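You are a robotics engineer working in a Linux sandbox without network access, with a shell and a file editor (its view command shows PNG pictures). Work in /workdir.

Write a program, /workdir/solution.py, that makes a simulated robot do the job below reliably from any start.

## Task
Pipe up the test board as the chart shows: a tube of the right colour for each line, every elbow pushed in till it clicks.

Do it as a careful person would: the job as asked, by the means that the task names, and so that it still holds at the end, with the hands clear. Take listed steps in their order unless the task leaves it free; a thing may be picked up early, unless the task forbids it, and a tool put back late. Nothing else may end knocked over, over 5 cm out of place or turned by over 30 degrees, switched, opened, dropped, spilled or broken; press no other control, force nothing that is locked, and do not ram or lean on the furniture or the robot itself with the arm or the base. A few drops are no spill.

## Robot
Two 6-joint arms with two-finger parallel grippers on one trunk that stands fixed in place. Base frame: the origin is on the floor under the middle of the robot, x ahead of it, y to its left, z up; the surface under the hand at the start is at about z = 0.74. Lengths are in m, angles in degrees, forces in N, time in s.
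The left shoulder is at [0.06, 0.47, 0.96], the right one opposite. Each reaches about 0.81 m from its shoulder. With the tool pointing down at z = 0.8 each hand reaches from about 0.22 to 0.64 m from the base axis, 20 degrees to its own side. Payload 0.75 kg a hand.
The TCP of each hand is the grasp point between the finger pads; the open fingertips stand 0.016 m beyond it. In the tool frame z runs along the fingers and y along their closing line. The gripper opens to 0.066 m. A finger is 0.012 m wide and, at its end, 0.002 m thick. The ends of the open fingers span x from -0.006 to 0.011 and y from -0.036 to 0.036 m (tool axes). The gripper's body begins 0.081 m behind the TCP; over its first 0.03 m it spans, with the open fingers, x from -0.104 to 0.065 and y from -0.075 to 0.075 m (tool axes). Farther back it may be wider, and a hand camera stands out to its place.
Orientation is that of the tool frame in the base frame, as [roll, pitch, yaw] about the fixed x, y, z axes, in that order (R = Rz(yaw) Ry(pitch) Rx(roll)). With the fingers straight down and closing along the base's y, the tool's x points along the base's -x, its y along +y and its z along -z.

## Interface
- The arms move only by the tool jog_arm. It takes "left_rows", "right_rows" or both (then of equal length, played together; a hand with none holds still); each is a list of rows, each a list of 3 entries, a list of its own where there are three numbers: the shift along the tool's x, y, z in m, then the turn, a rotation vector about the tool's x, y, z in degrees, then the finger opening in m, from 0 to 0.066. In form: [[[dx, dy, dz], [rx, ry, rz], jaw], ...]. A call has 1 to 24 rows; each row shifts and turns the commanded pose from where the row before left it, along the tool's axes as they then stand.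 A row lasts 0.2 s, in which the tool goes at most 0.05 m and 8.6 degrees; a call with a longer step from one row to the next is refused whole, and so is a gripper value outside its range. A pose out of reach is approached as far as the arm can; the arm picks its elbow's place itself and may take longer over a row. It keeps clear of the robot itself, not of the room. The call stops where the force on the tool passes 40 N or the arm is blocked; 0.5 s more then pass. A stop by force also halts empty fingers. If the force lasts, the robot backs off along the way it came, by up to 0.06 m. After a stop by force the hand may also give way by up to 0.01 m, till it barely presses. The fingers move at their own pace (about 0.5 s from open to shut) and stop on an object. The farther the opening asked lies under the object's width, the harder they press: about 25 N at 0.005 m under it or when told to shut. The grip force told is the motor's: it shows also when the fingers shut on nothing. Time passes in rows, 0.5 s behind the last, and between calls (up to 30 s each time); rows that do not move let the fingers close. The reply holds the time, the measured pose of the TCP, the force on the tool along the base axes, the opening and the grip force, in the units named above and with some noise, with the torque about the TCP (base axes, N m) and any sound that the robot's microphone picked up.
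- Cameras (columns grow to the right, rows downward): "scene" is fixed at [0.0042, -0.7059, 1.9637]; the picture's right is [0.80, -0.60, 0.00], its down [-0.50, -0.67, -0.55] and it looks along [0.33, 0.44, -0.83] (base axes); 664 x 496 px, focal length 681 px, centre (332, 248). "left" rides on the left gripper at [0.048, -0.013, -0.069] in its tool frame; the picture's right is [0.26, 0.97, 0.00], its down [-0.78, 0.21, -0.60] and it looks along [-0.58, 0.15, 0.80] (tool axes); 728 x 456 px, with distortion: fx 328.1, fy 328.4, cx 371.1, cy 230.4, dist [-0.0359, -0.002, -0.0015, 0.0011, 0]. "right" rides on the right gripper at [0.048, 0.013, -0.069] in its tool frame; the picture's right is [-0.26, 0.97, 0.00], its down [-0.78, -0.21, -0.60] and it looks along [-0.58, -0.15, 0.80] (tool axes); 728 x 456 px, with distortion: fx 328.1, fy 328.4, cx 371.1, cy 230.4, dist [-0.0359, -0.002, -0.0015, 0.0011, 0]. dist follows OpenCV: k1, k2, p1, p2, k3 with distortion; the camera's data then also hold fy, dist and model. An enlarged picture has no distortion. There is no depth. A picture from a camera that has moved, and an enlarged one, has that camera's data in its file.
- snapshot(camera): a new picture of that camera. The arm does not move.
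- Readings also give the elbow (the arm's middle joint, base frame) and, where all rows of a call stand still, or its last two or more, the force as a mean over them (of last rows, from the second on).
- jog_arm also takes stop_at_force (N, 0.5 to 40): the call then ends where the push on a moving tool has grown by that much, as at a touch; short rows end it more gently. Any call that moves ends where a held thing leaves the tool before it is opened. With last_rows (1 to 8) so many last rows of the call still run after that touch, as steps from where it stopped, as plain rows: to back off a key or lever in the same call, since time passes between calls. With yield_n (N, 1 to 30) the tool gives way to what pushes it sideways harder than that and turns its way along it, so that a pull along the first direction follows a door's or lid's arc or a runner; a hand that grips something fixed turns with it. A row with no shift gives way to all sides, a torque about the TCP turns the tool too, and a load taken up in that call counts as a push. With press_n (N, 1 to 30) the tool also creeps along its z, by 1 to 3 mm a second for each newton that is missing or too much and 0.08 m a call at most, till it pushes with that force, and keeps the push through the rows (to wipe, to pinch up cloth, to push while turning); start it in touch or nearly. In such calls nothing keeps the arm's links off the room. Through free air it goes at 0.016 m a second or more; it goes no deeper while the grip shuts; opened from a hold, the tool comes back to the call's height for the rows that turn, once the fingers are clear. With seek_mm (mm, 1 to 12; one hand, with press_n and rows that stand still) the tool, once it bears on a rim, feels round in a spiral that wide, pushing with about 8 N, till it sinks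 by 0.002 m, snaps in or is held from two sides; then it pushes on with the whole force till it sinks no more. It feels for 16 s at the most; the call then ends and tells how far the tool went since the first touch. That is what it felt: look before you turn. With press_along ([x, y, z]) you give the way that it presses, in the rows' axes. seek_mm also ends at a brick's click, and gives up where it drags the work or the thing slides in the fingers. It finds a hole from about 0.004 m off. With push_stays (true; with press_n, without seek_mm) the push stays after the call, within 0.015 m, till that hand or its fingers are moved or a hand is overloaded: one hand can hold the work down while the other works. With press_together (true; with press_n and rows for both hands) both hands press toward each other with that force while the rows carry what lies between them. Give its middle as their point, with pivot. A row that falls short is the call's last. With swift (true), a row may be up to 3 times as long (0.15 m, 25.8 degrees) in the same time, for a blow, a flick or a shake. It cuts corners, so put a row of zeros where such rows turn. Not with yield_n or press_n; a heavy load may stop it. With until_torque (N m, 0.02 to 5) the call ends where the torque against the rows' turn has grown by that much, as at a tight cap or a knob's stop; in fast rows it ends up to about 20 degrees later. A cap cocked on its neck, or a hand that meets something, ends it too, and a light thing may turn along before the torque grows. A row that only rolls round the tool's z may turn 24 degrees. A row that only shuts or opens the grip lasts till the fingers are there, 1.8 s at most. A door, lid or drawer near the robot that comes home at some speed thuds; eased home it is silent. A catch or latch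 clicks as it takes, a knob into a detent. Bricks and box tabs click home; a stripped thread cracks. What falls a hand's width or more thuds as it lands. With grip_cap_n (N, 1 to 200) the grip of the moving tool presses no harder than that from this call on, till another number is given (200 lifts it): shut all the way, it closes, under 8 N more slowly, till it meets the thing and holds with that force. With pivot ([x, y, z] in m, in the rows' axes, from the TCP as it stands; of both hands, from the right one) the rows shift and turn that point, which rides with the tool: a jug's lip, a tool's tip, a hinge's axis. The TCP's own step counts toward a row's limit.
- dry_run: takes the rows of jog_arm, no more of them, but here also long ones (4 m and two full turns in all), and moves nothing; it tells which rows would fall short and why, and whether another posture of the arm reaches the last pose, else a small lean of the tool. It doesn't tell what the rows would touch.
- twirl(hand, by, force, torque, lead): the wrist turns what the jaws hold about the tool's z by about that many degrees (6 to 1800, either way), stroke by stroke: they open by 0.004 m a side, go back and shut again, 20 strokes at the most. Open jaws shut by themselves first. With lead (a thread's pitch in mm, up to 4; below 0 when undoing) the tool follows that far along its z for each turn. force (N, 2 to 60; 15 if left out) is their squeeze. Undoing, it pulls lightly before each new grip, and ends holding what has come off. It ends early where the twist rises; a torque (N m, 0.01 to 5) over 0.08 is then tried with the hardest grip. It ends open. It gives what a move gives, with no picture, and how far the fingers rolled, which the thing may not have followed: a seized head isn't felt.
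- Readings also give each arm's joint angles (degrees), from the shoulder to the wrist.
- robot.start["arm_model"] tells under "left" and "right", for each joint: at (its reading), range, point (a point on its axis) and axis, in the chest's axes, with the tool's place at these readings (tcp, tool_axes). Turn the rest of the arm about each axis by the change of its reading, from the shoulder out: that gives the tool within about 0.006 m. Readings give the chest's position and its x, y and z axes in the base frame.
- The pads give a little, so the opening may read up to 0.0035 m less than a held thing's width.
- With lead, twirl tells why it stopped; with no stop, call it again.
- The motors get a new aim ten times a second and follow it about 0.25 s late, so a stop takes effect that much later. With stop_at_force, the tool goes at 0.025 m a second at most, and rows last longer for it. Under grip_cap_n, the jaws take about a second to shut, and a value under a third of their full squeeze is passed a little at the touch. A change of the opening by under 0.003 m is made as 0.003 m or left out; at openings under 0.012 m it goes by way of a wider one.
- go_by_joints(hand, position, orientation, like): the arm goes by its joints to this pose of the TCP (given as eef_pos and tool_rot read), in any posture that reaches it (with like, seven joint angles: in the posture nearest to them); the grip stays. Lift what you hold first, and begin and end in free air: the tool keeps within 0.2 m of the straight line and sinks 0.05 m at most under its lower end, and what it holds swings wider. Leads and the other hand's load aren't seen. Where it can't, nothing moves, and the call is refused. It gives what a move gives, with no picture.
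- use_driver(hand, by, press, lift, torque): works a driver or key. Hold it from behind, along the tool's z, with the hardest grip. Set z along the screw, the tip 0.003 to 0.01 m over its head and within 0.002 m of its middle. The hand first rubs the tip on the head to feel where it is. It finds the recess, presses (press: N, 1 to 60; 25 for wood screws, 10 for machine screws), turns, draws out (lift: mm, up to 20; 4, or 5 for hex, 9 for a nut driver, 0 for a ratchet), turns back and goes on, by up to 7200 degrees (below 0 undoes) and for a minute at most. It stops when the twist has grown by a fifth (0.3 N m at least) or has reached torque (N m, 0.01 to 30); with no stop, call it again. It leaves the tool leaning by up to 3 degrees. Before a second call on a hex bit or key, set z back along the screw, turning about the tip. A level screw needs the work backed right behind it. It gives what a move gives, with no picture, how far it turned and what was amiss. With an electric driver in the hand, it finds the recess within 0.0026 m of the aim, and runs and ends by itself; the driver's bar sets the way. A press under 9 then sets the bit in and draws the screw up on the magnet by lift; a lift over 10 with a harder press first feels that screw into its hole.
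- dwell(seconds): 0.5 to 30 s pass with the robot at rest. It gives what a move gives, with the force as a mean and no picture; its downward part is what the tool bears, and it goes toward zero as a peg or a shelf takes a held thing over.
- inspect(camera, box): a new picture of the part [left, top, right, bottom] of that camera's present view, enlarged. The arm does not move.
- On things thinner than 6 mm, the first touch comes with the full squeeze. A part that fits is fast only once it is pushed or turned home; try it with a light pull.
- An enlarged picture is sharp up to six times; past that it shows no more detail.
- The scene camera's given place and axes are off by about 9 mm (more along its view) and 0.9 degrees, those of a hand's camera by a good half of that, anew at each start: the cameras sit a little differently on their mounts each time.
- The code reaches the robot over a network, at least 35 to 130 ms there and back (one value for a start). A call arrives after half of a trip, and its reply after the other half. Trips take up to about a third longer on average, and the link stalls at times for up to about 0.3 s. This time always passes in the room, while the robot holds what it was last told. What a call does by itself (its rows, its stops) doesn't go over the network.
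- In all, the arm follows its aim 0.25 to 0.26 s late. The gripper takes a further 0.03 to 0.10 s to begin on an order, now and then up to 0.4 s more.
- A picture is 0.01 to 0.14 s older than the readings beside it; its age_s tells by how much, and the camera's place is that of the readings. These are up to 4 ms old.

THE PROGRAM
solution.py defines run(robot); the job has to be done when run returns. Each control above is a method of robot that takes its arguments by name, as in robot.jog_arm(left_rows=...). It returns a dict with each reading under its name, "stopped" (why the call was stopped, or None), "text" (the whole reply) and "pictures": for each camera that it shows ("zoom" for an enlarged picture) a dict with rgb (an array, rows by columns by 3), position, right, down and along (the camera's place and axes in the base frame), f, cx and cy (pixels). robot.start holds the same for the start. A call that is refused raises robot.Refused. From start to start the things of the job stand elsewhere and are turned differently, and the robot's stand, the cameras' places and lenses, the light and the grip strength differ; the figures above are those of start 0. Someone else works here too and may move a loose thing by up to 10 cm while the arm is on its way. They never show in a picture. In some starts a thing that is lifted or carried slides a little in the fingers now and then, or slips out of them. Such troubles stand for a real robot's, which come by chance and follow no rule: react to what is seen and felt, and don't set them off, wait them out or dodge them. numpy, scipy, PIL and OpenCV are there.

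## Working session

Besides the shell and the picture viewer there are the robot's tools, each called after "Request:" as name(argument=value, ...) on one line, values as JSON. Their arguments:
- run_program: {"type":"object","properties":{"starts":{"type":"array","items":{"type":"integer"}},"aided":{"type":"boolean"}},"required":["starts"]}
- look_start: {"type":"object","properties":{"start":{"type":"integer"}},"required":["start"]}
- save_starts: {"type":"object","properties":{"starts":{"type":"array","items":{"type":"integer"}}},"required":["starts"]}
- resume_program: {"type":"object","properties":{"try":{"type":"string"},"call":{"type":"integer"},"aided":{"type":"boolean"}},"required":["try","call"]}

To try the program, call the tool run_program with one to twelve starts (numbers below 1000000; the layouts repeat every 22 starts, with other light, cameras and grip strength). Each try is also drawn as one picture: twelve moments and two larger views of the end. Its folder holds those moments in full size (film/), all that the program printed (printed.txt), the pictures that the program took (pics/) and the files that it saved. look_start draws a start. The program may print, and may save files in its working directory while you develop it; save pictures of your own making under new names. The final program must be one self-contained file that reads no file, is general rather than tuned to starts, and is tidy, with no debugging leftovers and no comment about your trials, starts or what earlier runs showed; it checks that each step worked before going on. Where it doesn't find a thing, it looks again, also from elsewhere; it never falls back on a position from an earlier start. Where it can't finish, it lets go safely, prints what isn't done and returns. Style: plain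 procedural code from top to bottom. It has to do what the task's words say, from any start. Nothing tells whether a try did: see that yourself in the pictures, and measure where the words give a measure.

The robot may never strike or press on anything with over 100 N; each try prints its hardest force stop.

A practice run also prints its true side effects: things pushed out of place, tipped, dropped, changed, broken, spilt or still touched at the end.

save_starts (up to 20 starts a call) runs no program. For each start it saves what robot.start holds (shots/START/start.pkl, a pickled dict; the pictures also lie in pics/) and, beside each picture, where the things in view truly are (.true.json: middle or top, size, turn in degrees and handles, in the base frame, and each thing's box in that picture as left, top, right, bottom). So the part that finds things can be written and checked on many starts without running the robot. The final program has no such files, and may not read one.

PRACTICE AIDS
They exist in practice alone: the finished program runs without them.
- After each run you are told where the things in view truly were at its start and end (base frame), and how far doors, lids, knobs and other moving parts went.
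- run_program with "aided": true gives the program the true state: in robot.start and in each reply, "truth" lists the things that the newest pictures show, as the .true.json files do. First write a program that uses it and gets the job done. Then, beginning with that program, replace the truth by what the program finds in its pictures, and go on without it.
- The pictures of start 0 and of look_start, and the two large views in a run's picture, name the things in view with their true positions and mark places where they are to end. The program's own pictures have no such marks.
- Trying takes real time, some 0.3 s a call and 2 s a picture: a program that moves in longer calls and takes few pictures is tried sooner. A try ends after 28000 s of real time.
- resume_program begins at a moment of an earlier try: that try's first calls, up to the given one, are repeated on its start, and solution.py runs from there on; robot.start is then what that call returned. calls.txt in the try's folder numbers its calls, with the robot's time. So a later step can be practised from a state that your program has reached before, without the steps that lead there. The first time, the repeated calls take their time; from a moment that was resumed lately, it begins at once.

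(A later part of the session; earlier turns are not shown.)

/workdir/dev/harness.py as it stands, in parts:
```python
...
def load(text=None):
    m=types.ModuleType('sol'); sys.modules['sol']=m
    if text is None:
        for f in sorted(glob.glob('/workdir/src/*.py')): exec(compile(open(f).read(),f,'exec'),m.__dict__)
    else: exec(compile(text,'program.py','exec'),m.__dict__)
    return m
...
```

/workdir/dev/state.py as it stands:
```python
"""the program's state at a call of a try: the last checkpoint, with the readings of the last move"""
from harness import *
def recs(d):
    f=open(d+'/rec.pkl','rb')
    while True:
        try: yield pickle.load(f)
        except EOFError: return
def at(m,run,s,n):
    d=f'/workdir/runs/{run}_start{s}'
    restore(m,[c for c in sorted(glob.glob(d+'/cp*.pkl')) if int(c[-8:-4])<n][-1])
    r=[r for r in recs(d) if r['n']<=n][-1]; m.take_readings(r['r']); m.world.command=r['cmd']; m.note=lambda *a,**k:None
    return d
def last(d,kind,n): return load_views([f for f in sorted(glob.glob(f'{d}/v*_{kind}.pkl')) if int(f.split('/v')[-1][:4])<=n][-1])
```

```bash
cd /workdir; cat src/b_room.py src/e_elbow.py
```

```text
# ---------------------------------------------------------------- keeping clear

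TABLE_Z, PORT_HEIGHT = 0.74, 0.033
TIP = 0.016  # from the tool's point to the fingertips
# What is screwed to the table, in mm from the board: x from and to, y from and to, height.
FIXTURES = np.array([
    (-155, 170, -128, 98, 10), (-143, 163, -120, 92, 30),  # the board and its blocks
    (-27, 13, 43, 83, 42), (130, 158, -105, 12, 45), (4, 18, -114, -100, 37),  # gauge, cylinder, start button
    (-372, -180, 106, 137, 18), (-372, -180, -166, -134, 18), (194, 340, 106, 137, 18), (194, 340, -166, -134, 18),  # racks
    (-800, -440, 92, 140, 135), (-800, -460, -15, 35, 40), (-800, -440, -114, -60, 50)]) / 1000


def hand_balls(hand, jaw):
    """Balls (x, y, z, radius) in the tool's frame that fill the gripper; the fingers come first."""
    balls = []
    for z in (14.6, 11, 6, 0, -8, -18, -31, -46, -64):
        half, radius = min(6 + 0.3 * (16 - z), 25), min(1 + 0.22 * (16 - z), 15)
        balls += [(x, side * (jaw * 500 + radius), z, radius) for side in (-1, 1)
                  for x in np.linspace(radius - half, half - radius, int(0.7 * half / radius) + 1 + (z < 0))]
    balls += [(x, y, -95, 19) for x in (-6, 14) for y in (-61, -30, 0, 30, 61)]
    balls += [(53, 13 * SIDE[hand], -79, 16), (-87, -8, -116, 30), (-87, 8, -116, 30), (-48, 0, -122, 22),
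              (0, 0, -125, 30), (0, 0, -160, 40), (0, 0, -200, 40)]
    return np.array(balls) / 1000


FINGER_BALLS = int((hand_balls("left", 0)[:, 2] > -0.07).sum())


def arm_balls(hand, q, jaw=None):
    """Middles and radii of the balls that fill a hand and its forearm."""
    middle, wrist, pose = arm_chain(hand, q)
    balls = hand_balls(hand, opening(hand) if jaw is None else jaw)
    forearm = wrist[..., None, :] + np.linspace(0.15, 1, 6)[:, None] * (middle - wrist)[..., None, :]
    return np.concatenate([place(pose, balls[:, :3]), forearm], axis=-2), np.append(balls[:, 3], [0.04] * 6)


def ball_gaps(first, second):
    """The least gap between two sets of balls."""
    a, b = np.float32(first[0] - [0.45, 0, 0.9]), np.float32(second[0] - [0.45, 0, 0.9])
    squares = (a * a).sum(-1)[..., None] + (b * b).sum(-1)[..., None, :] - 2 * a @ np.swapaxes(b, -1, -2)
    return (np.sqrt(np.maximum(squares, 0)) - np.float32(first[1][:, None] + second[1])).min(axis=(-2, -1))


def box_distance(points, low, high):
    return length(np.maximum(np.maximum(np.asarray(low) - points, points - high), 0))


def room_distance(points):
    """How far points are from the table and from all that is fixed on it."""
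    flat = points.reshape(-1, 3)
    x, y, z = np.float32(place(inverse(world.board), flat) + PORT_HEIGHT * UP).T
    distance = np.minimum(z, box_distance(place(inverse(world.chart), flat), *world.chart_box))
    for left, right, front, back, top in np.float32(FIXTURES):
        distance = np.minimum(distance, np.sqrt((x - np.clip(x, left, right)) ** 2 + (y - np.clip(y, front, back)) ** 2
                                                + np.maximum(z - top, 0) ** 2))
    return distance.reshape(points.shape[:-1])


def floor_under(balls, margin):
    """The height of the highest fixed thing under each ball, or within a margin of it."""
    spots = place(inverse(world.board), balls[0])[..., None, :2]
    near = box_distance(spots, FIXTURES[:, [0, 2]], FIXTURES[:, [1, 3]]) < balls[1][:, None] + margin
    return TABLE_Z + (near * FIXTURES[:, 4]).max(axis=-1)


def stand_distance(points):
    """How far points are from the space that the robot keeps free round its own stand."""
    columns = [np.hypot(np.maximum(length((points - shoulder)[..., :2]) - 0.13, 0), np.maximum(points[..., 2] - 1.0, 0))
               for shoulder in world.shoulder.values()]
    return np.minimum.reduce(columns + [box_distance(points, (-1, -1, 0), (0.15, 1, TABLE_Z)) - 0.1,
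                                        box_distance(points, (-1, -0.35, 0), (-0.05, 0.35, 2))])


def room_gaps(balls):
    return (np.minimum(room_distance(balls[0]), stand_distance(balls[0])) - balls[1]).min(axis=-1)


def gaps_at(postures, jaws={}):
    """The least gap of the arms to the room and to one another; an arm not named stays as it is."""
    balls = {hand: arm_balls(hand, postures.get(hand, joints(hand)), jaws.get(hand)) for hand in HANDS}
    gaps = ball_gaps(balls["left"], balls["right"])
    for hand in postures:
        gaps = np.minimum(gaps, room_gaps(balls[hand]))
    return gaps


def reach_with_wrist(hand, points, wrists):
    """Joint angles that bring the tool to points with the wrist's three angles given."""
    upper, kink = length(UPPER_ARM), np.arctan2(UPPER_ARM[0], UPPER_ARM[2])
    fore = FOREARM * UP + WRIST_TO_TCP * (turn(2, SIDE[hand] * wrists[..., 0]) @ turn(1, wrists[..., 1]))[..., 2]
    span, crook = length(fore[..., ::2]), np.arctan2(fore[..., 0], fore[..., 2])
    x, y, z = np.moveaxis(points - world.shoulder[hand], -1, 0)
    out = np.sqrt(np.maximum(x * x + y * y - fore[..., 1] ** 2, 1e-6))
    bend = np.arccos(np.clip((out * out + z * z - upper ** 2 - span ** 2) / (2 * upper * span), -1, 1))
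    lean = np.arctan2(out, z) - np.arctan2(span * np.sin(bend), upper + span * np.cos(bend))
    swing = np.arctan2(y, x) - np.arctan2(fore[..., 1], out)
    return np.concatenate([np.stack([SIDE[hand] * swing, lean - kink, bend + kink - crook], axis=-1), wrists], axis=-1)


def leg(starts, ends):
    """Paths on which the tools go straight while the wrists turn evenly."""
    spans = {hand: [np.append(forward(hand, q)[:3, 3], q[3:]) for q in (starts[hand], ends[hand])] for hand in ends}
    count = max(length(b[:3] - a[:3]) / 0.015 + np.abs(b[3:] - a[3:]).max() / (7 * DEG) for a, b in spans.values())
    lines = {hand: np.linspace(a, b, int(count) + 2) for hand, (a, b) in spans.items()}
    return {hand: reach_with_wrist(hand, line[:, :3], line[:, 3:]) for hand, line in lines.items()}


def plan_route(goals, room=0.015):
    """Paths to goal postures that keep clear of everything and spare the tube, by way of a third posture if need be."""
    starts = {hand: joints(hand) for hand in goals}

    def slack(paths):
        margin = np.min([joint_margin(hand, path) for hand, path in paths.items()], axis=0)
        return np.array([gaps_at(paths) - room, load_slack(paths), 0.1 * margin])

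    first, last = (slack({hand: q[None] for hand, q in postures.items()}) for postures in (starts, goals))

    def shortfall(paths, low_start, low_end):
        values = slack(paths)
        steps = np.arange(values.shape[1])
        least = np.minimum(np.minimum(low_start + 0.002 * steps, low_end + 0.002 * steps[::-1]) - 0.002, 0)
        gaps, load, limits = (least - values).max(axis=1)
        return load if max(gaps, limits) <= 0 else np.inf

    direct = leg(starts, goals)
    strain = shortfall(direct, first, last)
    best, least_strain = (direct, strain) if strain < 0.02 else (None, 0.02)
    for attempt in range(250):
        if least_strain <= 0.00008 * attempt:
            break
        stray, share = min(0.2 + attempt / 60, 1.5), world.dice.choice([0, 1, world.dice.uniform(), world.dice.uniform()])
        together = world.dice.normal([0, 0, 0.05], 0.07, 3)
        via = {}
        for hand, path in direct.items():
            q = path[int(share * (len(path) - 1))]
            via[hand] = reach_with_wrist(hand, forward(hand, q)[:3, 3] + stray * (together + world.dice.normal(0, 0.04, 3)),
                                         q[3:] + stray * world.dice.normal(0, 0.6, 3))
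        if shortfall({hand: q[None] for hand, q in via.items()}, 0.002, 0.002) < least_strain:
            there, on = leg(starts, via), leg(via, goals)
            strain = shortfall(there, first, 0)
            if strain < least_strain and (strain := max(strain, shortfall(on, 0, last))) < least_strain:
                best, least_strain = {hand: np.vstack([there[hand], on[hand][1:]]) for hand in goals}, strain
    return best


TUBE_LENGTH = 0.268  # from the middle of one elbow to the other's
OUTLET = np.array([0.028, 0, 0])  # in an elbow's frame, where its tube can begin to bend
SPAN, TAUT = 0.187, 0.204  # how far two such outlets may be apart: at ease, and at the most


def outlet(hand, q):
    """Where the long part of the tube leaves a hand."""
    return place(forward(hand, q), world.grip[hand].outlet)


def load_slack(postures, hands=None):
    """How far the tube in the hands is from being pulled taut, dragged or wound round one of `hands`."""
    both = {hand: postures.get(hand, joints(hand)) for hand in HANDS}
    ends = [outlet(hand, both[hand]) for hand in holders()]
    slack = np.ones(np.broadcast_shapes(*[q.shape[:-1] for q in both.values()]))
    if not ends:
        return slack
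    hangs = len(ends) == 1 and world.anchor is None
    if len(ends) == 1:
        ends.append(ends[0] + world.hanging if hangs else world.anchor)
    share, chord = np.linspace(0, 1, 24), ends[1] - ends[0]
    tube = ends[0][..., None, :] + share[:, None] * chord[..., None, :], 0.004 + 0.015 * share * hangs
    carried = any(world.grip[hand] for hand in hands or postures)
    for hand in hands or (HANDS if carried else postures):
        slack = np.minimum(slack, ball_gaps(tube, arm_balls(hand, both[hand])) - (0 if world.grip[hand] else 0.008))
    if not carried:
        return slack
    for hand, way in zip(holders(), (1, -1)):
        ahead = np.sum(way * unit(chord) * forward(hand, both[hand])[..., :3, 2], axis=-1)
        slack = np.minimum(slack, 0.05 * (ahead + (0.3 if world.grip[hand].kind == "stem" else 0.65)))
    span = world.span - sum(world.grip[hand].spent for hand in holders())
    return np.minimum(slack, room_gaps(tube) - 0.04 if hangs else 2 * (span - length(chord)))


def lenience():
    """How much less slack will do, after mishaps."""
    return 0.005 * min(world.mishaps, 3)


def go(goals, **options):
    """Move the arms to goal postures; False if no way was found."""
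    restart_commands()
    paths = plan_route(goals)
    if paths:
        follow({hand: path[1:] for hand, path in paths.items()}, **options)
    return bool(paths)


def travel(hand, target, **options):
    q, margin = solve_joints(hand, target)
    if margin < -2 * DEG or not go({hand: q}, **options):
        raise Setback(f"the {hand} arm finds no free way")


def posture_cost(hand, poses):
    """Joint angles for tool poses and how awkward they are; infinite where out of reach."""
    q, margin = solve_joints(hand, poses)
    return q, np.where(margin > 3 * DEG, np.exp(-np.abs(margin) / (8 * DEG)), np.inf)


def best_postures(poses, costs, room=0.02, fixed={}):
    """Numbers and joint angles of the tool poses at which all is clear, the cheapest first."""
    postures = {}
    for hand in poses:
        postures[hand], awkward = posture_cost(hand, poses[hand])
        costs = costs + awkward + 0.15 * length(postures[hand] - joints(hand))
    order = np.argsort(costs)[:min(np.isfinite(costs).sum(), 1000)]
    for first in range(0, len(order), 100):
        batch = {hand: q[order[first:first + 100]] for hand, q in postures.items()}
        both = {**{hand: q[None] for hand, q in fixed.items()}, **batch}
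        clear = [room_gaps(arm_balls(hand, q)) > room for hand, q in batch.items()]
        clear += [ball_gaps(*[arm_balls(hand, both.get(hand, joints(hand))) for hand in HANDS]) > room, load_slack(both) > 0.002 - lenience()]
        for n in np.nonzero(np.all(clear, axis=0))[0]:
            yield order[first + n], {**fixed, **{hand: q[n] for hand, q in batch.items()}}


def go_to_first(choices, purpose, **options):
    """Go to the first of the postures to which there is a way, and return its number.

    A move without a purpose is one that can be done without."""
    for number, goals in itertools.islice(choices, 8):
        if go(goals, **options):
            return number
    if purpose:
        raise Setback("no way was found to " + purpose)


# ---------------------------------------------------------------- seeing elbows

# A pixel's tint is its greenness and its yellowness. For each colour, the straight borders in that
# plane: weights of the two and an offset, scaled to give about 1 on the pure colour.
COLOURS = {"red": [(-4.6, 0, -0.15)], "yellow": [(5.2, 2.3, -0.62), (-7, 7, -0.3)],
           "green": [(3.4, 0, -0.33), (5, -5, 0.5)], "blue": [(0, -2.6, 0)]}
# An elbow's frame has z along the stem and x along the arm. Its parts: axis, from, to, radius.
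PLASTIC = [(2, -0.0057, 0.0166, 0.0065), (2, -0.007, 0.017, 0.0053), (0, 0, 0.0165, 0.0055)]
STEEL = [(2, 0.017, 0.0292, 0.003), (2, 0.029, 0.030, 0.0024), (0, 0.0165, 0.019, 0.0048)]
COLOURED = [(2, -0.0063, 0.0165, 0.0062), (0, 0, 0.0163, 0.0053), (0, 0.019, 0.026, 0.002)]
STEM_TIP = np.array([0, 0, 0.030])
BULK = np.array([0.0032, 0, 0.004])  # the middle of its plastic
SEATED = 0.0134  # how far the stem goes into a port


def seat_of(port):
    """Where the origin of an elbow is that sits in a port."""
    return mouth(port) + (STEM_TIP[2] - SEATED) * UP


def softened(view):
    return cv2.GaussianBlur(view.rgb.astype(np.float32), (0, 0), 0.7)


def colour_strength(view, colour):
    red, green, blue = cv2.split(softened(view))
    bright = np.maximum(np.maximum(np.maximum(red, green), blue) + 20, 50 if colour == "green" else 80)
    greenness, yellowness = (green - 0.59 * red - 0.41 * blue) / bright, (0.5 * (red + green) - blue) / bright
    return np.min([a * greenness + b * yellowness + c for a, b, c in COLOURS[colour]], axis=0)


def stands_out(strength, least):
    """Where a colour is strong, up to the middle of its blurred edges."""
    low, high = cv2.erode(strength, np.ones((7, 7))), cv2.dilate(strength, np.ones((7, 7)))
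    return (low > 0.7 * least) & (high > least) | (strength > np.clip((low + high) / 2, least, 0.7))


def has_colour(view, colour):
    """Where a picture has a colour, with the gleams and shades between such parts."""
    strength, size = colour_strength(view, colour), 2 * int(view.focal[0] / 90) + 1
    mask = stands_out(strength, 0.46)
    return mask | (cv2.morphologyEx(np.uint8(mask), cv2.MORPH_CLOSE, np.ones((size, size))) > 0) & (strength > 0.2)


def depth_in(mask):
    """For each pixel, how far it lies inside a mask; negative outside."""
    mask = cv2.morphologyEx(mask.astype(np.uint8), cv2.MORPH_CLOSE, np.ones((3, 3)))
    return cv2.distanceTransform(mask, cv2.DIST_L2, 5) - cv2.distanceTransform(1 - mask, cv2.DIST_L2, 5)


def sample(image, pixels):
    spots = np.float32(pixels).reshape(-1, 2)
    rows = len(spots) // 1000 + 1
    spots = np.resize(spots, (rows, 1000, 2))
    values = cv2.remap(image, spots, None, cv2.INTER_LINEAR, borderMode=cv2.BORDER_REPLICATE)
    return values.reshape(rows * 1000, -1)[:pixels.size // 2].reshape(pixels.shape[:-1] + image.shape[2:])


def pixel_size(view, points):
    return place(inverse(view.pose), points)[..., 2] / view.focal[0]


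def ray_gaps(view, elbows, directions, parts):
    """By how much each ray of a view misses the parts of the elbow(s); negative if it hits."""
    source = np.float32(place(inverse(elbows), view.pose[:3, 3]))[..., None]
    ray = np.float32(np.swapaxes(elbows[..., :3, :3], -1, -2)) @ np.float32(directions.T)
    gaps = []
    for axis, low, high, radius in parts:
        (o, p, q), (a, b, c) = ([v[..., (axis + k) % 3, :] for k in range(3)] for v in (source, ray))
        across = np.sqrt(b * b + c * c) + 1e-6
        side = np.abs(p * c - q * b) / across
        end = (np.abs(o - a * (p * b + q * c) / across ** 2 - (low + high) / 2) - (high - low) / 2) * across
        squash = np.abs(a) + 0.02
        cap = np.maximum(end, 0) / squash
        rim = np.sqrt(cap * cap + side * side) + 1e-9
        gaps.append(np.maximum((rim - radius) * rim / np.sqrt((cap / squash) ** 2 + side * side + 1e-18),
                               np.minimum(end - squash * radius, 0) - np.maximum(rim - radius, 0)))
    return np.min(gaps, axis=0)


def match_elbow(views, colour, guesses, expected=None, stiffness=(8, 1e5)):
    """Of many guesses at an elbow's pose, the one that grows into the best match with the pictures."""
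    middle = place(guesses, BULK).mean(axis=0)
    radius = max(0.024, 0.015 + length(place(guesses, BULK) - middle).max())
    disc = lattice(0, (radius, radius), 0.0018).reshape(-1, 2)
    disc = disc[length(disc) < radius]
    patches = []
    for view in views:
        scale = pixel_size(view, middle)
        pixels = project(view, middle) + disc / scale
        pixels = pixels[in_picture(view, pixels)]
        source, directions = view.pose[:3, 3], rays(view, pixels)
        gaps = -scale * sample(depth_in(has_colour(view, colour)), pixels)
        weight = np.where(sample(softened(view), pixels).max(axis=-1) > 64, 1, 0.3 * (expected is None))
        weight[is_hidden(source, source + length(middle - source) * directions, view.fingers)] = 0
        patches.append((view, directions, gaps, np.where(gaps < 0, 1, weight)))

    for blur, keep in zip([0.003] * 4 + [0.002] * 2 + [0.0012] * 3, (96, 48, 24, 16, 12, 8, 6, 4, 1)):
        origin = guesses if expected is None else expected

        def errors(x):
            poses = origin[..., None, :, :] @ nudge(x)
            return np.concatenate([
                weight * (np.tanh(ray_gaps(view, poses, directions, COLOURED) / blur) - np.tanh(gaps / blur))
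                for view, directions, gaps, weight in patches], axis=-1)
        x, cost = improve(nudge_between(origin, guesses), errors, 1.0, np.repeat(stiffness, 3))
        guesses = (origin @ nudge(x))[np.argsort(cost)[:keep]]
    return guesses[0]


def skin(parts):
    """Points all over the parts' round faces."""
    angle = np.arange(0, 360, 10) * DEG
    return np.concatenate([np.roll(np.column_stack([np.full(36, at), radius * np.cos(angle), radius * np.sin(angle)]), axis, axis=1)
                           for axis, low, high, radius in parts for at in np.linspace(low, high, int((high - low) / 0.001) + 1)])


def find_edges(view, elbow, colour, reach):
    """Rays through the picture's edges near the outline of an elbow, and how many there could have been."""
    points = np.vstack([skin(PLASTIC), skin(STEEL)])
    pixels = project(view, place(elbow, points))
    gap, right, down = (ray_gaps(view, elbow, rays(view, pixels + step), PLASTIC + STEEL) for step in ((0, 0), (1, 0), (0, 1)))
    outer = (gap > -0.00004) & in_picture(view, pixels, 2)
    rim = place(elbow, points[outer])
    outer[outer] = ~is_hidden(view.pose[:3, 3], rim, view.fingers) & (room_distance(rim) > 0.003)
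    plastic = (np.arange(len(points)) < len(skin(PLASTIC)))[outer]
    normals = unit(np.column_stack([right - gap, down - gap])[outer]) / pixel_size(view, elbow[:3, 3])
    offsets = np.linspace(-reach, reach, 25)

    def profile(image, shift):
        return sample(image, pixels[outer][:, None] + (offsets + shift)[:, None] * normals[:, None])

    image, mask = cv2.GaussianBlur(view.rgb.astype(np.float32), (0, 0), 0.8), np.float32(has_colour(view, colour))
    contrast = length(profile(image, 0.0002) - profile(image, -0.0002))
    inside = np.maximum(profile(mask, -0.001), profile(mask, -0.002))
    contrast *= np.where(plastic[:, None], inside * (1 - profile(mask, 0.0005)), 1 - inside)
    best = (contrast * np.exp(-0.5 * (offsets / reach) ** 2)).argmax(axis=1)
    found = (contrast.max(axis=1) > 12) & (best > 0) & (best < 24)
    return rays(view, (pixels[outer] + offsets[best, None] * normals)[found]), len(found)


def sharpen_elbow(views, colour, elbow, expected=None):
    """An elbow's pose fitted to the edges in the pictures, and the share of its outline that fits.

    Each view may show it a little shifted, so that errors in the cameras' places do not turn it."""
    origin = elbow if expected is None else expected
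    x = np.append(nudge_between(origin, elbow), np.zeros(3 * len(views)))
    stiffness = np.repeat([1e-5, 0.05] + [3] * len(views), 3)

    def as_seen(x):
        return [shifted(origin @ nudge(x), shift) for shift in np.split(x[..., 6:], len(views), axis=-1)]

    def errors(x):
        return np.concatenate([ray_gaps(view, poses, directions, PLASTIC + STEEL)
                               for view, poses, (directions, _) in zip(views, as_seen(x), edges)], axis=-1)

    for reach in (0.003, 0.002, 0.0015, 0.001, 0.0007):
        edges = [find_edges(view, pose, colour, reach) for view, pose in zip(views, as_seen(x))]
        for _ in range(3):
            x = improve(x, errors, reach / 4, stiffness)[0]
    return origin @ nudge(x), np.sum(np.abs(errors(x)) < 0.0004) / max(sum(count for _, count in edges), 50)


def any_way_round(middle):
    """Guesses at the pose of an elbow of which only the place is known."""
    rot = Rotation.random(200, random_state=0).as_matrix()
    return frame(rot, middle - rot @ BULK)
```

```bash
cd /workdir; cat src/c_camera.py; sed -n 1,60p src/d_board.py; cat dev/harness.py; cat dev/full.sh dev/multi.sh dev/ed.py
```

```text
# ---------------------------------------------------------------- pictures

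def nominal_mount(hand):
    side = SIDE[hand]
    right = unit(np.array([-0.2558 * side, 0.9667, 0.0]))
    along = unit(np.array([-0.5769, -0.1527 * side, 0.8024]))
    return frame(np.column_stack([right, np.cross(along, right), along]),
                 [0.0478, 0.01265 * side, -0.06935])


def given_pose(picture):
    u, _, v = np.linalg.svd(np.column_stack([picture["right"], picture["down"], picture["along"]]))
    return frame(u @ v, picture["position"])


def camera_at(hand, q):
    return forward(hand, q) @ world.mount[hand]


def make_view(hand, picture):
    given = shifted(given_pose(picture), -world.camera_bias[hand])
    world.read[hand] = joints_for_reading(hand, world.read[hand], given @ inverse(nominal_mount(hand)))
    fingers = [[part[:FINGER_BALLS] for part in arm_balls(side, joints(side))] for side in HANDS]
    return Record(hand=hand, rgb=picture["rgb"], read=world.read[hand], pose=camera_at(hand, joints(hand)),
                  fingers=[np.concatenate(parts) for parts in zip(*fingers)],
                  focal=np.array([picture["f"], picture.get("fy", picture["f"])]),
                  centre=np.array([picture["cx"], picture["cy"]]), dist=picture.get("dist"))


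def project(view, points, pose=None):
    """Pixels of points in a view; `pose` puts the camera elsewhere."""
    local = place(inverse(view.pose if pose is None else pose), points)
    xy = local[..., :2] / np.maximum(local[..., 2:], 1e-3)
    if view.dist is not None:
        k1, k2, p1, p2, k3 = view.dist
        x, y = xy[..., 0], xy[..., 1]
        r = np.minimum(x * x + y * y, 3)
        gain = 1 + r * (k1 + r * (k2 + r * k3))
        xy = np.stack([x * gain + 2 * p1 * x * y + p2 * (r + 2 * x * x),
                       y * gain + p1 * (r + 2 * y * y) + 2 * p2 * x * y], axis=-1)
    return xy * view.focal + view.centre


def rays(view, pixels):
    xy = (np.asarray(pixels, float).reshape(-1, 2) - view.centre) / view.focal
    if view.dist is not None and len(xy):
        xy = cv2.undistortPoints(xy[:, None], np.eye(3), np.asarray(view.dist, float))[:, 0]
    return unit(np.column_stack([xy, np.ones(len(xy))]) @ view.pose[:3, :3].T)


def in_picture(view, pixels, border=0):
    size = np.array(view.rgb.shape[1::-1])
    return np.all((pixels >= border) & (pixels <= size - 1 - border), axis=-1)


def is_hidden(eyes, points, balls):
    """Whether balls stand between each eye and each point."""
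    sights, middles = (np.float32(spots - eyes[..., None, :]) for spots in (points, balls[0]))
    ahead = unit(sights) @ np.swapaxes(middles, -1, -2)
    along = np.clip(ahead, 0, length(sights)[..., None])
    return np.any((middles ** 2).sum(-1)[..., None, :] + along * (along - 2 * ahead) < (balls[1] + 0.0012) ** 2, axis=-1)


def come_to_rest():
    """Pictures are older than their readings, so let the last move die away before taking one."""
    if not world.still:
        time.sleep(0.5)
        world.still = True


def snapshot(hand):
    come_to_rest()
    return make_view(hand, listen(world.robot.snapshot(camera=hand))["pictures"][hand])


def close_up(hand, point, radius):
    """An enlarged picture of what lies within `radius` of a point; None if it is out of view."""
    lens, camera = world.lens[hand], camera_at(hand, joints(hand))
    depth = place(inverse(camera), point)[2]
    size = np.array(lens.rgb.shape[1::-1])
    middle = project(lens, point, camera)
    if depth < 0.02 or not in_picture(lens, middle, 2):
        return None
    half = size * np.clip(radius * lens.focal[0] / depth / size[1], 1 / 12, 1 / 2)
    middle = np.clip(middle, half, size - half)
    box = np.concatenate([middle - half, middle + half]).round().astype(int).tolist()
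    come_to_rest()
    return make_view(hand, listen(world.robot.inspect(camera=hand, box=box))["pictures"]["zoom"])


def flatten(view, plane, xs, ys, image=None):
    """The picture as it lies on the x-y plane of the frame `plane`."""
    grid = np.stack([*np.meshgrid(xs, ys), np.zeros((len(ys), len(xs)))], axis=-1)
    pixels = project(view, place(plane, grid)).astype(np.float32)
    return cv2.remap(view.rgb if image is None else image, pixels[..., 0], pixels[..., 1], cv2.INTER_LINEAR)


# ---------------------------------------------------------------- the board, and calibration on it

# The ports' mouths in the board's frame: x to the right, y away from the robot.
PORTS = {name: np.array([x, y, 0]) / 1000 for name, (x, y) in {
    "1": (-109, 48), "2": (-109, -10), "3": (-109, -68), "G": (-49, 70), "C": (105, 74),
    "X": (-49, 0), "A": (-16, 0), "B": (17, 0), "P": (50, 0), "UP": (105, -6),
    "IN": (-49, -78), "OUT": (-13, -78), "AUX": (25, -78), "DOWN": (105, -66)}.items()}
PORT_POINTS = np.array(list(PORTS.values()))
CHART_POINTS = 1.17 * PORT_POINTS  # the chart is an enlarged plan of the board
BLUE_VALVE = np.array(list(itertools.product((-71, 67), (-48, 21), (-26, -5)))) / 1000  # its corners


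def mouth(port):
    return place(world.board, PORTS[port])


def chart_pose(board, spots):
    """The plane of a chart that stands at x, y from its usual place behind the board, and is turned by z."""
    foot = frame(turn(2, spots[..., 2]), spots * FLAT + [0, 0.2, -PORT_HEIGHT])
    return board @ foot @ frame(turn(0, 60 * DEG)) @ frame(origin=(0, 0.161, 0))


def find_rings(view, plane, half_x, half_y, step=0.0007):
    """Middles of the rings on a plane, told by their concentric edges."""
    xs, ys = np.arange(-half_x, half_x, step), np.arange(-half_y, half_y, step)
    image = cv2.GaussianBlur(flatten(view, plane, xs, ys).astype(np.float32), (0, 0), 0.6)
    dx, dy = cv2.Sobel(image, -1, 1, 0) / 8, cv2.Sobel(image, -1, 0, 1) / 8
    ones = np.ones(3, np.float32)
    xx, yy, xy = (dx * dx) @ ones, (dy * dy) @ ones, (dx * dy) @ ones
    power = xx + yy + 0.5 * cv2.GaussianBlur(xx + yy, (0, 0), 0.002 / step) + 6
    reach = int(0.009 / step)
    y, x = np.mgrid[-reach:reach + 1, -reach:reach + 1] * step * 1000
    radius, bearing = np.hypot(x, y), np.arctan2(y, x)
    weight = ((radius > 2.3) & (radius < 7.5)) / np.maximum(radius, 1)
    weight /= weight.sum()
    score = (cv2.filter2D((xx - yy) / power, -1, weight * np.cos(2 * bearing))
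             + cv2.filter2D(2 * xy / power, -1, weight * np.sin(2 * bearing)))
    peak = (score == cv2.dilate(score, np.ones((reach, reach)))) & (score > 0.28)
    i, j = np.nonzero(peak[1:-1, 1:-1])
    i, j = i + 1, j + 1
    across = (score[i, j + 1] - score[i, j - 1]) / (4 * score[i, j] - 2 * score[i, j + 1] - 2 * score[i, j - 1] + 1e-9)
    along = (score[i + 1, j] - score[i - 1, j]) / (4 * score[i, j] - 2 * score[i + 1, j] - 2 * score[i - 1, j] + 1e-9)
    return np.column_stack([xs[j] + across * step, ys[i] + along * step, np.zeros(len(i))])


def match_ports(rings, max_shift, max_turn):
    """The best way to lay the ports over the rings: port numbers and ring numbers."""
    best, pairs = 0, np.zeros((2, 0), int)
    for angle in np.arange(-max_turn, max_turn + 1, 2) * DEG:
        for scale in (0.92, 0.96, 1, 1.04, 1.08):
            ports = scale * PORT_POINTS @ turn(2, angle).T
            shifts = (rings[:, None] - ports).reshape(-1, 3)
            shifts = shifts[length(shifts) < max_shift]
            if len(shifts):
                gaps = length((ports + shifts[:, None])[:, :, None] - rings)
                score = np.maximum(0, 1 - (gaps.min(axis=2) / 0.007) ** 2).sum(axis=1)
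                if score.max() > best:
                    best, gaps = score.max(), gaps[score.argmax()]
                    found = np.nonzero(gaps.min(axis=1) < 0.007)[0]
"""Dev helpers: load the parts into one module, log calls, keep checkpoints."""
import glob, pickle, sys, time, types, traceback, os, copy
import numpy as np
np.set_printoptions(precision=4,suppress=True,linewidth=200)
def source(): return ''.join(open(f).read() for f in sorted(glob.glob('/workdir/src/*.py')))
def load(text=None):
    m=types.ModuleType('sol'); sys.modules['sol']=m
    if text is None:
        for f in sorted(glob.glob('/workdir/src/*.py')): exec(compile(open(f).read(),f,'exec'),m.__dict__)
    else: exec(compile(text,'program.py','exec'),m.__dict__)
    return m
class Proxy:
    def __init__(s,robot,base=0):
        s.robot=robot; s.start=robot.start; s.Refused=robot.Refused; s.n=base; s.f=open('log.txt','w',buffering=1); s.last=None; s.t=0; s.trace=(); s.stop=lambda:False; s.rec=open('rec.pkl','wb'); s.steps=0
    def say(s,*a): print(f'[{s.n} {s.t:.0f}s]',*a,file=s.f)
    def __getattr__(s,name):
        def call(**kw):
            r=getattr(s.robot,name)(**kw); s.n+=1; s.last=r; s.t=r.get('t',s.t)
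            extra={k:v for k,v in r.items() if k not in('text','pictures','truth','t','taken') and v is not None and not k.startswith(('left_','right_','chest')) and 'allow a turn' not in k and 'times; it has' not in k and 'stops so far' not in k}
            if extra: s.say('   reply:',extra)
            if name=='jog_arm':
                m=sys.modules['sol']; pickle.dump(dict(n=s.n,kw=kw,r={k:v for k,v in r.items() if k not in('pictures','truth','text')},cmd=dict(m.world.command)),s.rec); s.rec.flush()
            if s.trace and name not in('snapshot','inspect'):
                m=sys.modules['sol']
                for h in s.trace: s.say('  ',name,h,'pos',np.array(r[h+'_eef_pos']),'cmd',m.forward(h,m.world.command[h])[:3,3],'F',r[h+'_ft_force'],'M',r[h+'_moment'],'op',r[h+'_opening'],r[h+'_grasp_force'])
            return r
        return call
def save(m,name):
    w={k:v for k,v in m.world.__dict__.items() if k!='robot'}; w['calls']=m.world.robot.n
    pickle.dump(w,open(name,'wb'))
def restore(m,path,robot=None):
    w=pickle.load(open(path,'rb')); m.world.__dict__.update(dict(dice=np.random.default_rng(0),grip={'left':None,'right':None},anchor=None)); m.world.__dict__.update(dict(heard=set(),strayed=set(),missed=[],entered=False,steps=0,line=None)); m.world.__dict__.update(w)
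    W=m.world; W.__dict__.setdefault("visits",dict.fromkeys(m.PORTS,0)); W.strayed=W.strayed if isinstance(W.strayed,set) else set(); W.__dict__.setdefault("adrift",set()); W.__dict__.setdefault('still',False); W.__dict__.setdefault('stubborn',set())
    if isinstance(W.chart,tuple): W.chart,W.chart_box=W.chart[0],W.chart[1:]
    if hasattr(W,'tubes'):
        W.tubes.setdefault('board',[])
        for t in sum(W.tubes.values(),[]): t.__dict__.setdefault('ports',set())
    for l in getattr(W,'lines',[]): l.__dict__.setdefault('put_down',0)
    for g in W.grip.values():
        if g and not hasattr(g,'spent'): g.spent,g.way=(0.042,m.unit(g.outlet-g.stub)) if g.kind=='tube' else (0,g.elbow[:3,0])
    if robot is not None: m.world.robot=Proxy(robot,w['calls']); return m.world.robot
def drive(robot,cp=None,stop=None,after=None):
    """Run the parts from the start or from a checkpoint; the program text is kept in the try's folder."""
    open('program.py','w').write(source()); m=load(); t0=time.time()
    P=restore(m,cp,robot) if cp else Proxy(robot)
    if 100<=start_number()<200:
        K=['drop','dropa','half','down','halfa','long','downa']; k=2*start_number()%7; inject(m,K[k:]+K[:k])
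    if stop: P.stop=lambda:stop(m.world,P)
    try:
        if cp: m.take_readings(robot.start); (after or (lambda m:m.work()))(m)
        else: m.run(P)
    except Exception as e:
        P.say(traceback.format_exc()); print('ended by',repr(e)[:200])
    save(m,'end.pkl'); print("filled",len(m.world.filled),'mishaps',m.world.mishaps,'calls',P.n,'real',round(time.time()-t0))
def load_views(path):
    import cv2
    vs,elbow,colour=pickle.load(open(path,'rb'))
    return [types.SimpleNamespace(**dict(v,rgb=cv2.imdecode(v['rgb'],1))) for v in vs],elbow,colour
def auto(robot):
    """the newest checkpoint that goes with the moment resumed"""
    import re
    s=robot.start; best=None
    for d in sorted(glob.glob('/workdir/runs/*_start'+os.getcwd().split('_start')[-1].split('_')[0]))[::-1]:
        for f in glob.glob(d+'/cp*.pkl'):
            w=pickle.load(open(f,'rb'))
            gap=sum(np.abs(np.array(w['reply'][h+'_eef_pos'])-s[h+'_eef_pos']).sum() for h in('left','right'))+0.001*abs(w['reply']['t']-s['t'])
            if best is None or gap<best[0]-1e-9: best=gap,f
        if best and best[0]<0.003: break
    print('from',best); return best[1]
def start_number(): return int(os.getcwd().split('_start')[-1].split('_')[0].split('/')[0])
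def inject(m,kinds):
    """dev only: one made-up fault for each tube, in turn"""
    w=m.world; step0,press0=m.next_step,m.press; S=dict(done=set())
    def kind():
        n=len(w.filled)//2
        return None if n in S['done'] else kinds[n%len(kinds)]
    def mark(): w.robot.say('FAULT',kind()); S['done'].add(len(w.filled)//2)
    def slip(h): m.set_jaw(h,0.03); m.pause(1.0); m.set_jaw(h,0)
    def next_step():
        H=m.holders(); k=kind(); one=len(H)==1 and w.grip[H[0]].kind!='tube'
        if k=='drop' and one and w.anchor is None or k=='dropa' and one and w.anchor is not None and w.grip[H[0]].kind=='body': mark(); slip(H[0])
        if k=='down' and len(H)==2 or k=='downa' and one and w.anchor is not None: mark(); w.mishaps=6
        if k=='long' and len(H)==1 and not one: mark(); w.mishaps=2
        return step0()
    def press(hand,port,offset,force):
        press0(hand,port,offset,force)
        if force[2]==-12 and 'snap' not in w.heard and (kind()=='half' or kind()=='halfa' and w.anchor is not None):
            mark(); m.set_jaw(hand,0.026); m.glide(hand,m.shifted(m.tool(hand),0.04*m.UP)); m.set_jaw(hand,0); m.check_grips()
    m.next_step,m.press=next_step,press
#!/bin/bash
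cat > /workdir/solution.py <<EOT
import sys; sys.path.insert(0,'/workdir/dev')
from harness import *
def run(robot):
    drive(robot,stop=lambda w,P:${1:-False})
EOT
#!/bin/bash
# multi.sh: solution.py that goes on from the checkpoint whose state matches robot.start (see harness.auto)
cat > /workdir/solution.py <<EOT
import sys; sys.path.insert(0,'/workdir/dev')
from harness import *
def run(robot):
    drive(robot,auto(robot),stop=lambda w,P:${1:-False})
EOT
def edit(path,*pairs):
    path='/workdir/src/'+path if '/' not in path else path
    s=open(path).read()
    for a,b in pairs:
        if isinstance(a,tuple):
            i=s.index(a[0]); j=s.index(a[1],i+1) if a[1] else len(s); s=s[:i]+b+s[j:]
        else:
            assert s.count(a)==1,(path,a,s.count(a))
            s=s.replace(a,b)
    open(path,'w').write(s)
```

```bash
cd /workdir; ls runs/038_start45 | grep -v '^[nvc][0-9p]' | head; ls runs/038_start45/film | tail -4; for s in 44 45 47 53; do grep -h "did not click" runs/038_start$s/log.txt | tr '\n' ';'; echo; done; grep -h "^\[.*next " runs/038_start45/log.txt | cut -c1-150
cat > tmp/t.py <<'E'
import sys,glob; sys.path.insert(0,'/workdir/dev')
from state import *
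import numpy as np
for d in sorted(glob.glob('/workdir/runs/038_start*')):
    R=recs(d); R=list(R.values()) if isinstance(R,dict) else R
    print(d[-7:],[round(float(np.percentile([r['r'][h+'_grasp_force'] for r in R],90)),1) for h in('left','right')])
E
dev/py tmp/t.py
```

```text
calls.txt
end.pkl
film
film.png
log.txt
pics
printed.txt
program.py
rec.pkl
solution.py
08_1582s.png
09_1949s.png
10_2529s.png
11_2707s.png
[573 1009s] SETBACK the elbow did not click into port A;
[965 1668s] SETBACK the elbow did not click into port A;[990 1713s] SETBACK the elbow did not click into port A;[1069 1843s] SETBACK the elbow did not click into port A;
[930 1594s] SETBACK the elbow did not click into port 1;[958 1640s] SETBACK the elbow did not click into port 1;[993 1704s] SETBACK the elbow did not click into port 1;[1058 1809s] SETBACK the elbow did not click into port 1;[1094 1873s] SETBACK the elbow did not click into port 1;
[858 1542s] SETBACK the elbow did not click into port P;[887 1592s] SETBACK the elbow did not click into port P;
[123 223s] next right namespace(colour='green', put_down=0, ports=['DOWN', 'B'], inserter='left') 1.181 0
[278 489s] next right namespace(colour='yellow', put_down=0, ports=['OUT', 'X'], inserter='left') 1.5549 0
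[441 771s] next left namespace(colour='blue', put_down=0, ports=['P', '2'], inserter='left') 1.5886 0
[606 1058s] next left namespace(colour='blue', put_down=0, ports=['IN', '1'], inserter='left') 1.5171 0
[861 1481s] next left namespace(colour='red', put_down=0, ports=['A', 'UP'], inserter='right') 1.5889 0
[1138 1972s] next left namespace(colour='yellow', put_down=0, ports=['AUX', 'C'], inserter='right') 0.772 0
[1351 2320s] next right namespace(colour='blue', put_down=0, ports=['3', 'G'], inserter='left') 3.2781 0
Traceback (most recent call last):
  File "/workdir/tmp/t.py", line 6, in <module>
    print(d[-7:],[round(float(np.percentile([r['r'][h+'_grasp_force'] for r in R],90)),1) for h in('left','right')])
                              ~~~~~~~~~~~~~^^^^^^^^^^^^^^^^^^^^^^^^^^^^^^^^^^^^^^^^^^
IndexError: index -1 is out of bounds for axis 0 with size 0
```

```bash
cd /workdir; cat dev/state.py; ls -la runs/038_start45/rec.pkl runs/038_start44/rec.pkl; ls -d runs/038*; cat > tmp/t.py <<'E'
import sys,glob,pickle; sys.path.insert(0,'/workdir/dev')
import numpy as np, cv2
for d in sorted(glob.glob('/workdir/runs/03[78]_start*')):
    g={'left':[],'right':[]}
    for f in glob.glob(d+'/cp*.pkl'):
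        w=pickle.load(open(f,'rb'))
        for h in g:
            if w['grip'][h] and w['grip'][h].kind=='body': g[h].append(w['reply'][h+'_grasp_force'])
    print(d[-11:],[round(float(np.median(v)),1) if v else None for v in g.values()])
E
dev/py tmp/t.py
```

```text
"""the program's state at a call of a try: the last checkpoint, with the readings of the last move"""
from harness import *
def recs(d):
    f=open(d+'/rec.pkl','rb')
    while True:
        try: yield pickle.load(f)
        except EOFError: return
def at(m,run,s,n):
    d=f'/workdir/runs/{run}_start{s}'
    restore(m,[c for c in sorted(glob.glob(d+'/cp*.pkl')) if int(c[-8:-4])<n][-1])
    r=[r for r in recs(d) if r['n']<=n][-1]; m.take_readings(r['r']); m.world.command=r['cmd']; m.note=lambda *a,**k:None
    return d
def last(d,kind,n): return load_views([f for f in sorted(glob.glob(f'{d}/v*_{kind}.pkl')) if int(f.split('/v')[-1][:4])<=n][-1])
-rw-r--r-- 1 agent agent 1767168 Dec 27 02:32 runs/038_start44/rec.pkl
-rw-r--r-- 1 agent agent 1975593 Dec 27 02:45 runs/038_start45/rec.pkl
runs/038_start44
runs/038_start45
runs/038_start46
runs/038_start47
runs/038_start48
runs/038_start49
runs/038_start51
runs/038_start52
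runs/038_start53
runs/038_start54
runs/038_start55
runs/038_start56
37_start114 [32.9, 33.0]
37_start115 [26.9, 27.1]
037_start23 [30.1, 30.0]
037_start24 [33.0, 33.0]
037_start25 [30.2, 30.0]
037_start26 [26.0, 26.0]
037_start28 [21.9, 22.2]
037_start29 [30.3, 30.0]
037_start37 [33.0, 33.1]
037_start38 [33.1, 33.0]
037_start39 [33.2, 32.8]
037_start40 [33.0, 33.0]
038_start44 [32.9, 33.0]
038_start45 [32.9, 33.3]
038_start46 [28.0, 28.0]
038_start47 [33.0, 33.0]
038_start48 [31.0, 31.1]
038_start49 [33.0, 33.0]
038_start51 [29.0, 28.8]
038_start52 [33.2, 33.1]
038_start53 [29.1, 29.1]
038_start54 [33.0, 32.9]
038_start55 [22.9, 22.8]
038_start56 [24.2, 24.0]
```

View /workdir/runs/038_start45/film.png

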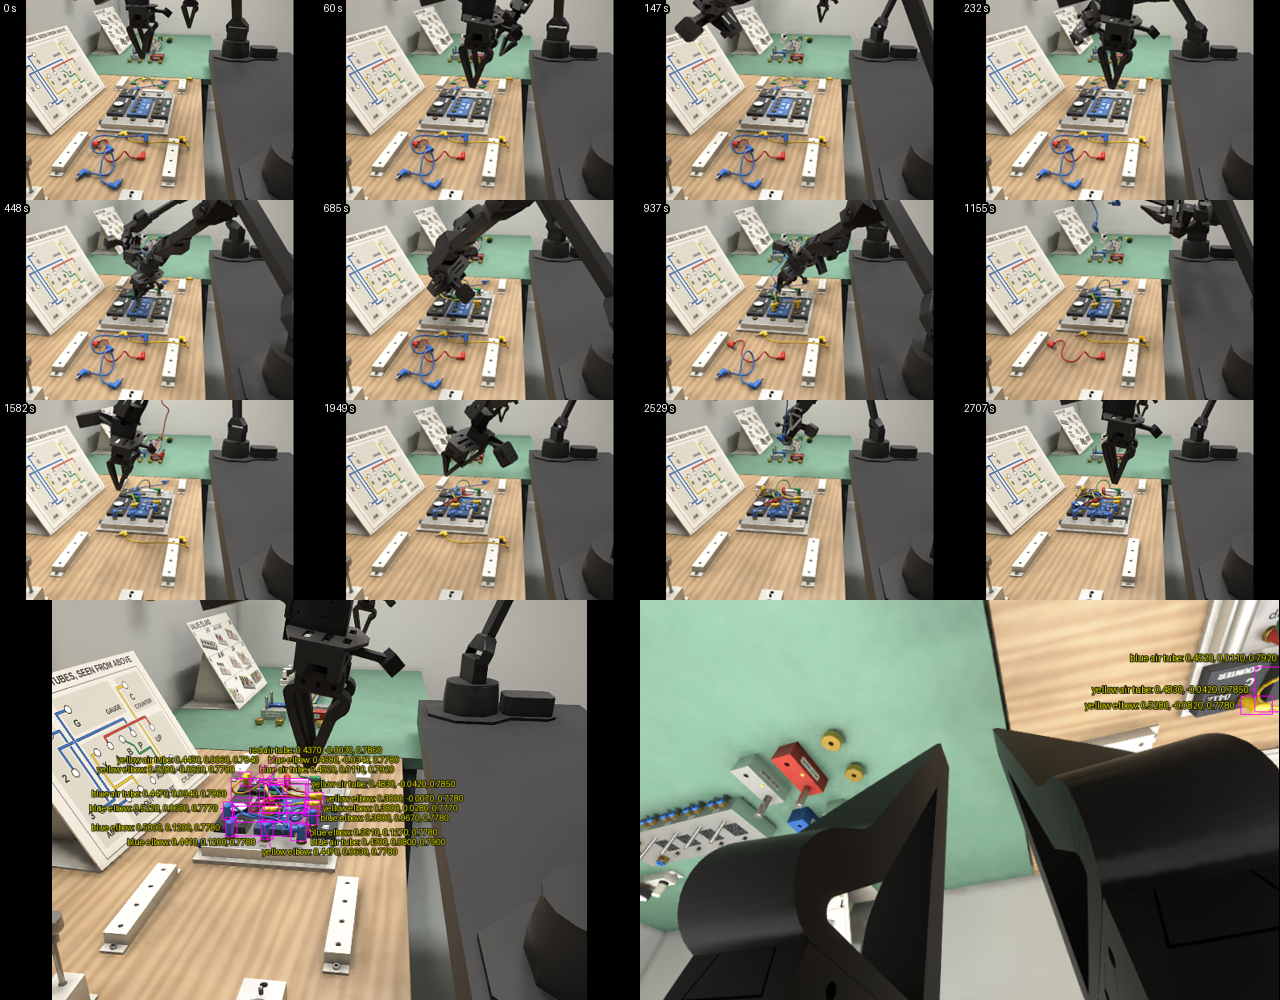

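```bash
cd /workdir; for d in runs/03[5-7]_start11*; do echo "== $d $(tail -1 $d/printed.txt | cut -c1-60)"; grep -hE "FAULT|SETBACK" $d/log.txt | sed -E 's/ [0-9]+s\]/]/; s/SETBACK //; s/the //g' | cut -c1-48 | tr '\n' ';' | cut -c1-900; echo; done
```

```text
== runs/035_start11 filled 14 mishaps 0 calls 5405 real 9204
[491] stopped in row 2 (left hand): force on too;[492] stopped in row 4 (left hand): force on too;[493] stopped in row 5 (left hand): force on too;[498] stopped in row 6 (left hand): force on too;[499] stopped in row 4 (left hand): force on too;[500] stopped in row 4 (left hand): held thing l;[502] tube slipped out of left hand;[571] no way to take elbow was found;[600] elbow was not found;[627] no way to take elbow was found;[654] elbow was not found;[673] no way to take elbow was found;[699] elbow was not found;[751] stopped in row 11 (left hand): force on to;[752] stopped in row 5 (left hand): force on too;[753] stopped in row 6 (left hand): force on too;[853] elbow does not hang as needed;[1010] no way to take elbow was found;[1038] no way to take elbow was found;[1065] no way to take elbow was found;[1090] no way to take elbow was found;[1111] no way to take elbow was found;[1132] n

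== runs/035_start110 filled 9 mishaps 13 calls 2663 real 4044
[199] FAULT down;[334] stopped in row 6 (right hand): held thing ;[336] tube slipped out of right hand;[596] FAULT halfa;[601] tube slipped out of right hand;[719] FAULT long;[847] elbow did not click into port P;[984] FAULT downa;[1031] stopped in row 4 (right hand): force on t;[1230] elbow was not found;[1255] elbow was not found;[1276] elbow was not found;[1298] elbow was not found;[1321] elbow was not found;[1345] elbow was not found;[1398] stopped in row 8 (right hand): force on t;[1474] elbow was not found;[1499] elbow was not found;[1529] elbow was not found;[1557] elbow was not found;[1602] elbow was not found;[1635] elbow was not found;[1760] fingers missed elbow;[1921] stopped in row 1 (left hand): force on to;[2129] stopped in row 3 (right hand): held thing;[2173] stopped in row 5 (right hand): force on t;[2219] fingers missed tube;[2266] fingers missed tube;[2304] tube is no 

== runs/035_start111 filled 14 mishaps 0 calls 4005 real 6620
[121] FAULT long;[183] elbow is not where it was;[335] stopped in row 1 (left hand): held thing l;[337] tube slipped out of left hand;[652] fingers missed elbow;[706] FAULT downa;[864] elbow was not found;[908] stopped in row 6 (right hand): arm was blo;[917] stopped in row 7 (right hand): arm was blo;[925] stopped in row 9 (right hand): arm was blo;[1057] elbow is not where it was;[1149] elbow is not where it was;[1167] no way to take elbow was found;[1289] stopped in row 6 (left hand): force on to;[1414] FAULT drop;[1419] tube slipped out of right hand;[1782] stopped in row 6 (left hand): force on to;[1790] stopped in row 5 (left hand): held thing ;[1792] tube slipped out of left hand;[1841] FAULT dropa;[1846] tube slipped out of left hand;[1909] no way to take elbow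 was found;[2051] no way was found to show tube;[2133] fingers missed elbow;[2176] FAULT half;[2181] tube slipped out of 

== runs/035_start112 filled 14 mishaps 0 calls 4594 real 8277
[156] FAULT drop;[161] tube slipped out of right hand;[296] elbow was not found;[549] FAULT dropa;[554] tube slipped out of right hand;[629] no way to take elbow was found;[656] no way to take elbow was found;[683] elbow was not found;[712] elbow was not found;[741] elbow was not found;[754] no way to take elbow was found;[944] elbow was not found;[968] elbow was not found;[991] elbow was not found;[1015] elbow was not found;[1038] elbow was not found;[1060] elbow was not found;[1364] fingers missed elbow;[1398] left arm finds no free way;[1496] FAULT half;[1501] tube slipped out of right hand;[1533] elbow did not click into port B;[1715] FAULT down;[1841] elbow was not found;[1867] elbow was not found;[1891] elbow was not found;[1916] elbow was not found;[1940] elbow was not found;[1964] elbow was not found;[2080] elbow was not found;[2128] elbow was not found;[2155] elbow was not found

== runs/035_start113 filled 14 mishaps 0 calls 2905 real 4680
[232] elbow was not found;[276] FAULT half;[281] tube slipped out of right hand;[441] no way to take elbow was found;[471] elbow was not found;[498] FAULT down;[857] elbow did not click into port B;[1005] FAULT halfa;[1010] tube slipped out of right hand;[1031] elbow was not found;[1106] no way to take elbow was found;[1123] no way to take elbow was found;[1156] elbow was not found;[1183] elbow was not found;[1202] no way to take elbow was found;[1243] elbow was not found;[1295] fingers missed tube;[1345] stopped in row 8 (right hand): force on t;[1493] FAULT long;[1591] fingers missed elbow;[1842] fingers missed elbow;[1884] FAULT downa;[1958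] no way to take elbow was found;[1972] no way to take elbow was found;[1990] no way to take elbow was found;[2012] no way to take elbow was found;[2029] no way to take elbow was found;[2043] no way to take elbow was found;[2205] FAULT drop;[2210] t

== runs/037_start114 filled 6 mishaps 0 calls 1627 real 3673
[252] FAULT halfa;[257] tube slipped out of left hand;[463] FAULT long;[554] elbow is not where it was;[763] stopped in row 10 (left hand): force on to;[844] FAULT downa;[931] no way to take elbow was found;[989] no way to take elbow was found;[1011] no way to take elbow was found;[1046] no way to take elbow was found;[1064] no way to take elbow was found;[1094] elbow was not found;[1168] no way to take elbow was found;[1240] elbow was not found;[1266] no way to take elbow was found;[1312] no way to take elbow was found;[1329] no way to take elbow was found;[1511] FAULT drop;[1516] tube slipped out of left hand;

== runs/037_start115 filled 8 mishaps 0 calls 1650 real 3281
[294] FAULT downa;[520] FAULT drop;[525] tube slipped out of right hand;[871] FAULT dropa;[876] tube slipped out of left hand;[1204] FAULT half;[1209] tube slipped out of right hand;[1539] FAULT down;
```

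```bash
cd /workdir; grep -hE "SETBACK|== step|pop|next |tubes " runs/038_start53/log.txt | sed -E 's/ [0-9]+s\]/]/; s/SETBACK/!/; s/the //g; s/== step//; s/.left.: //; s/.right.: //; s/namespace//' | awk -F'[][]' '$2>830 && $2<1420' | cut -c1-110
```

```text
[858] ! elbow did not click into port P
[858]  {None, 'body'} anchor 7
[887] ! elbow did not click into port P
[887]  {None, 'body'} anchor 7
[889] ! tube slipped out of right hand
[889]  {None, None} anchor 7
[922] tubes board red:4** yellow:-15** yellow:5 green:3** blue:-3* blue:-3 blue:-4
[922] next right (colour='blue', put_down=0, ports=['2', 'P'], inserter='right') 3.9374 0
[931]  {None, 'tube'} anchor 7
[934]    reply: {'heard': 'pop'}
[967]  {'stem', None} anchor 7
[981]  {None, 'body'} anchor 7
[999]  {None, None}  8
[1033] tubes board red:4** yellow:-7** yellow:4 green:2** blue:-8* blue:-4 blue:-5
[1033] next left (colour='blue', put_down=0, ports=['2', 'P'], inserter='left') 4.9554 1
[1043]  {'tube', None} anchor 7
[1087] ! no way to take elbow was found
[1087]  {'tube', None} anchor 7
[1160] ! elbow does not hang as needed
[1160]  {'tube', None} anchor 7
[1212] ! elbow was not found
[1212]  {'tube', None} anchor 7
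[1216]  {None, None} anchor 7
[1251] tubes board red:4** yellow:-5** yellow:4 green:4** blue:-2* blue:-0 blue:-1
[1251] next left (colour='blue', put_down=1, ports=['2', 'P'], inserter='left') 0.9343 2
[1261]  {'tube', None} anchor 7
[1279]    reply: {'heard': 'pop'}
[1288]  {None, 'stem'} anchor 7
[1303]  {'body', None} anchor 7
[1327]  {None, None}  8
[1360] tubes board red:2** yellow:-2** yellow:-0 green:4** blue:-0 blue:-6
[1383] tubes left yellow:-1 blue:-3
[1400] tubes right blue:5
[1400] next right (colour='blue', put_down=0, ports=['IN', '1'], inserter='left') 1.1353 0
[1412]  {None, 'tube'}  7
```

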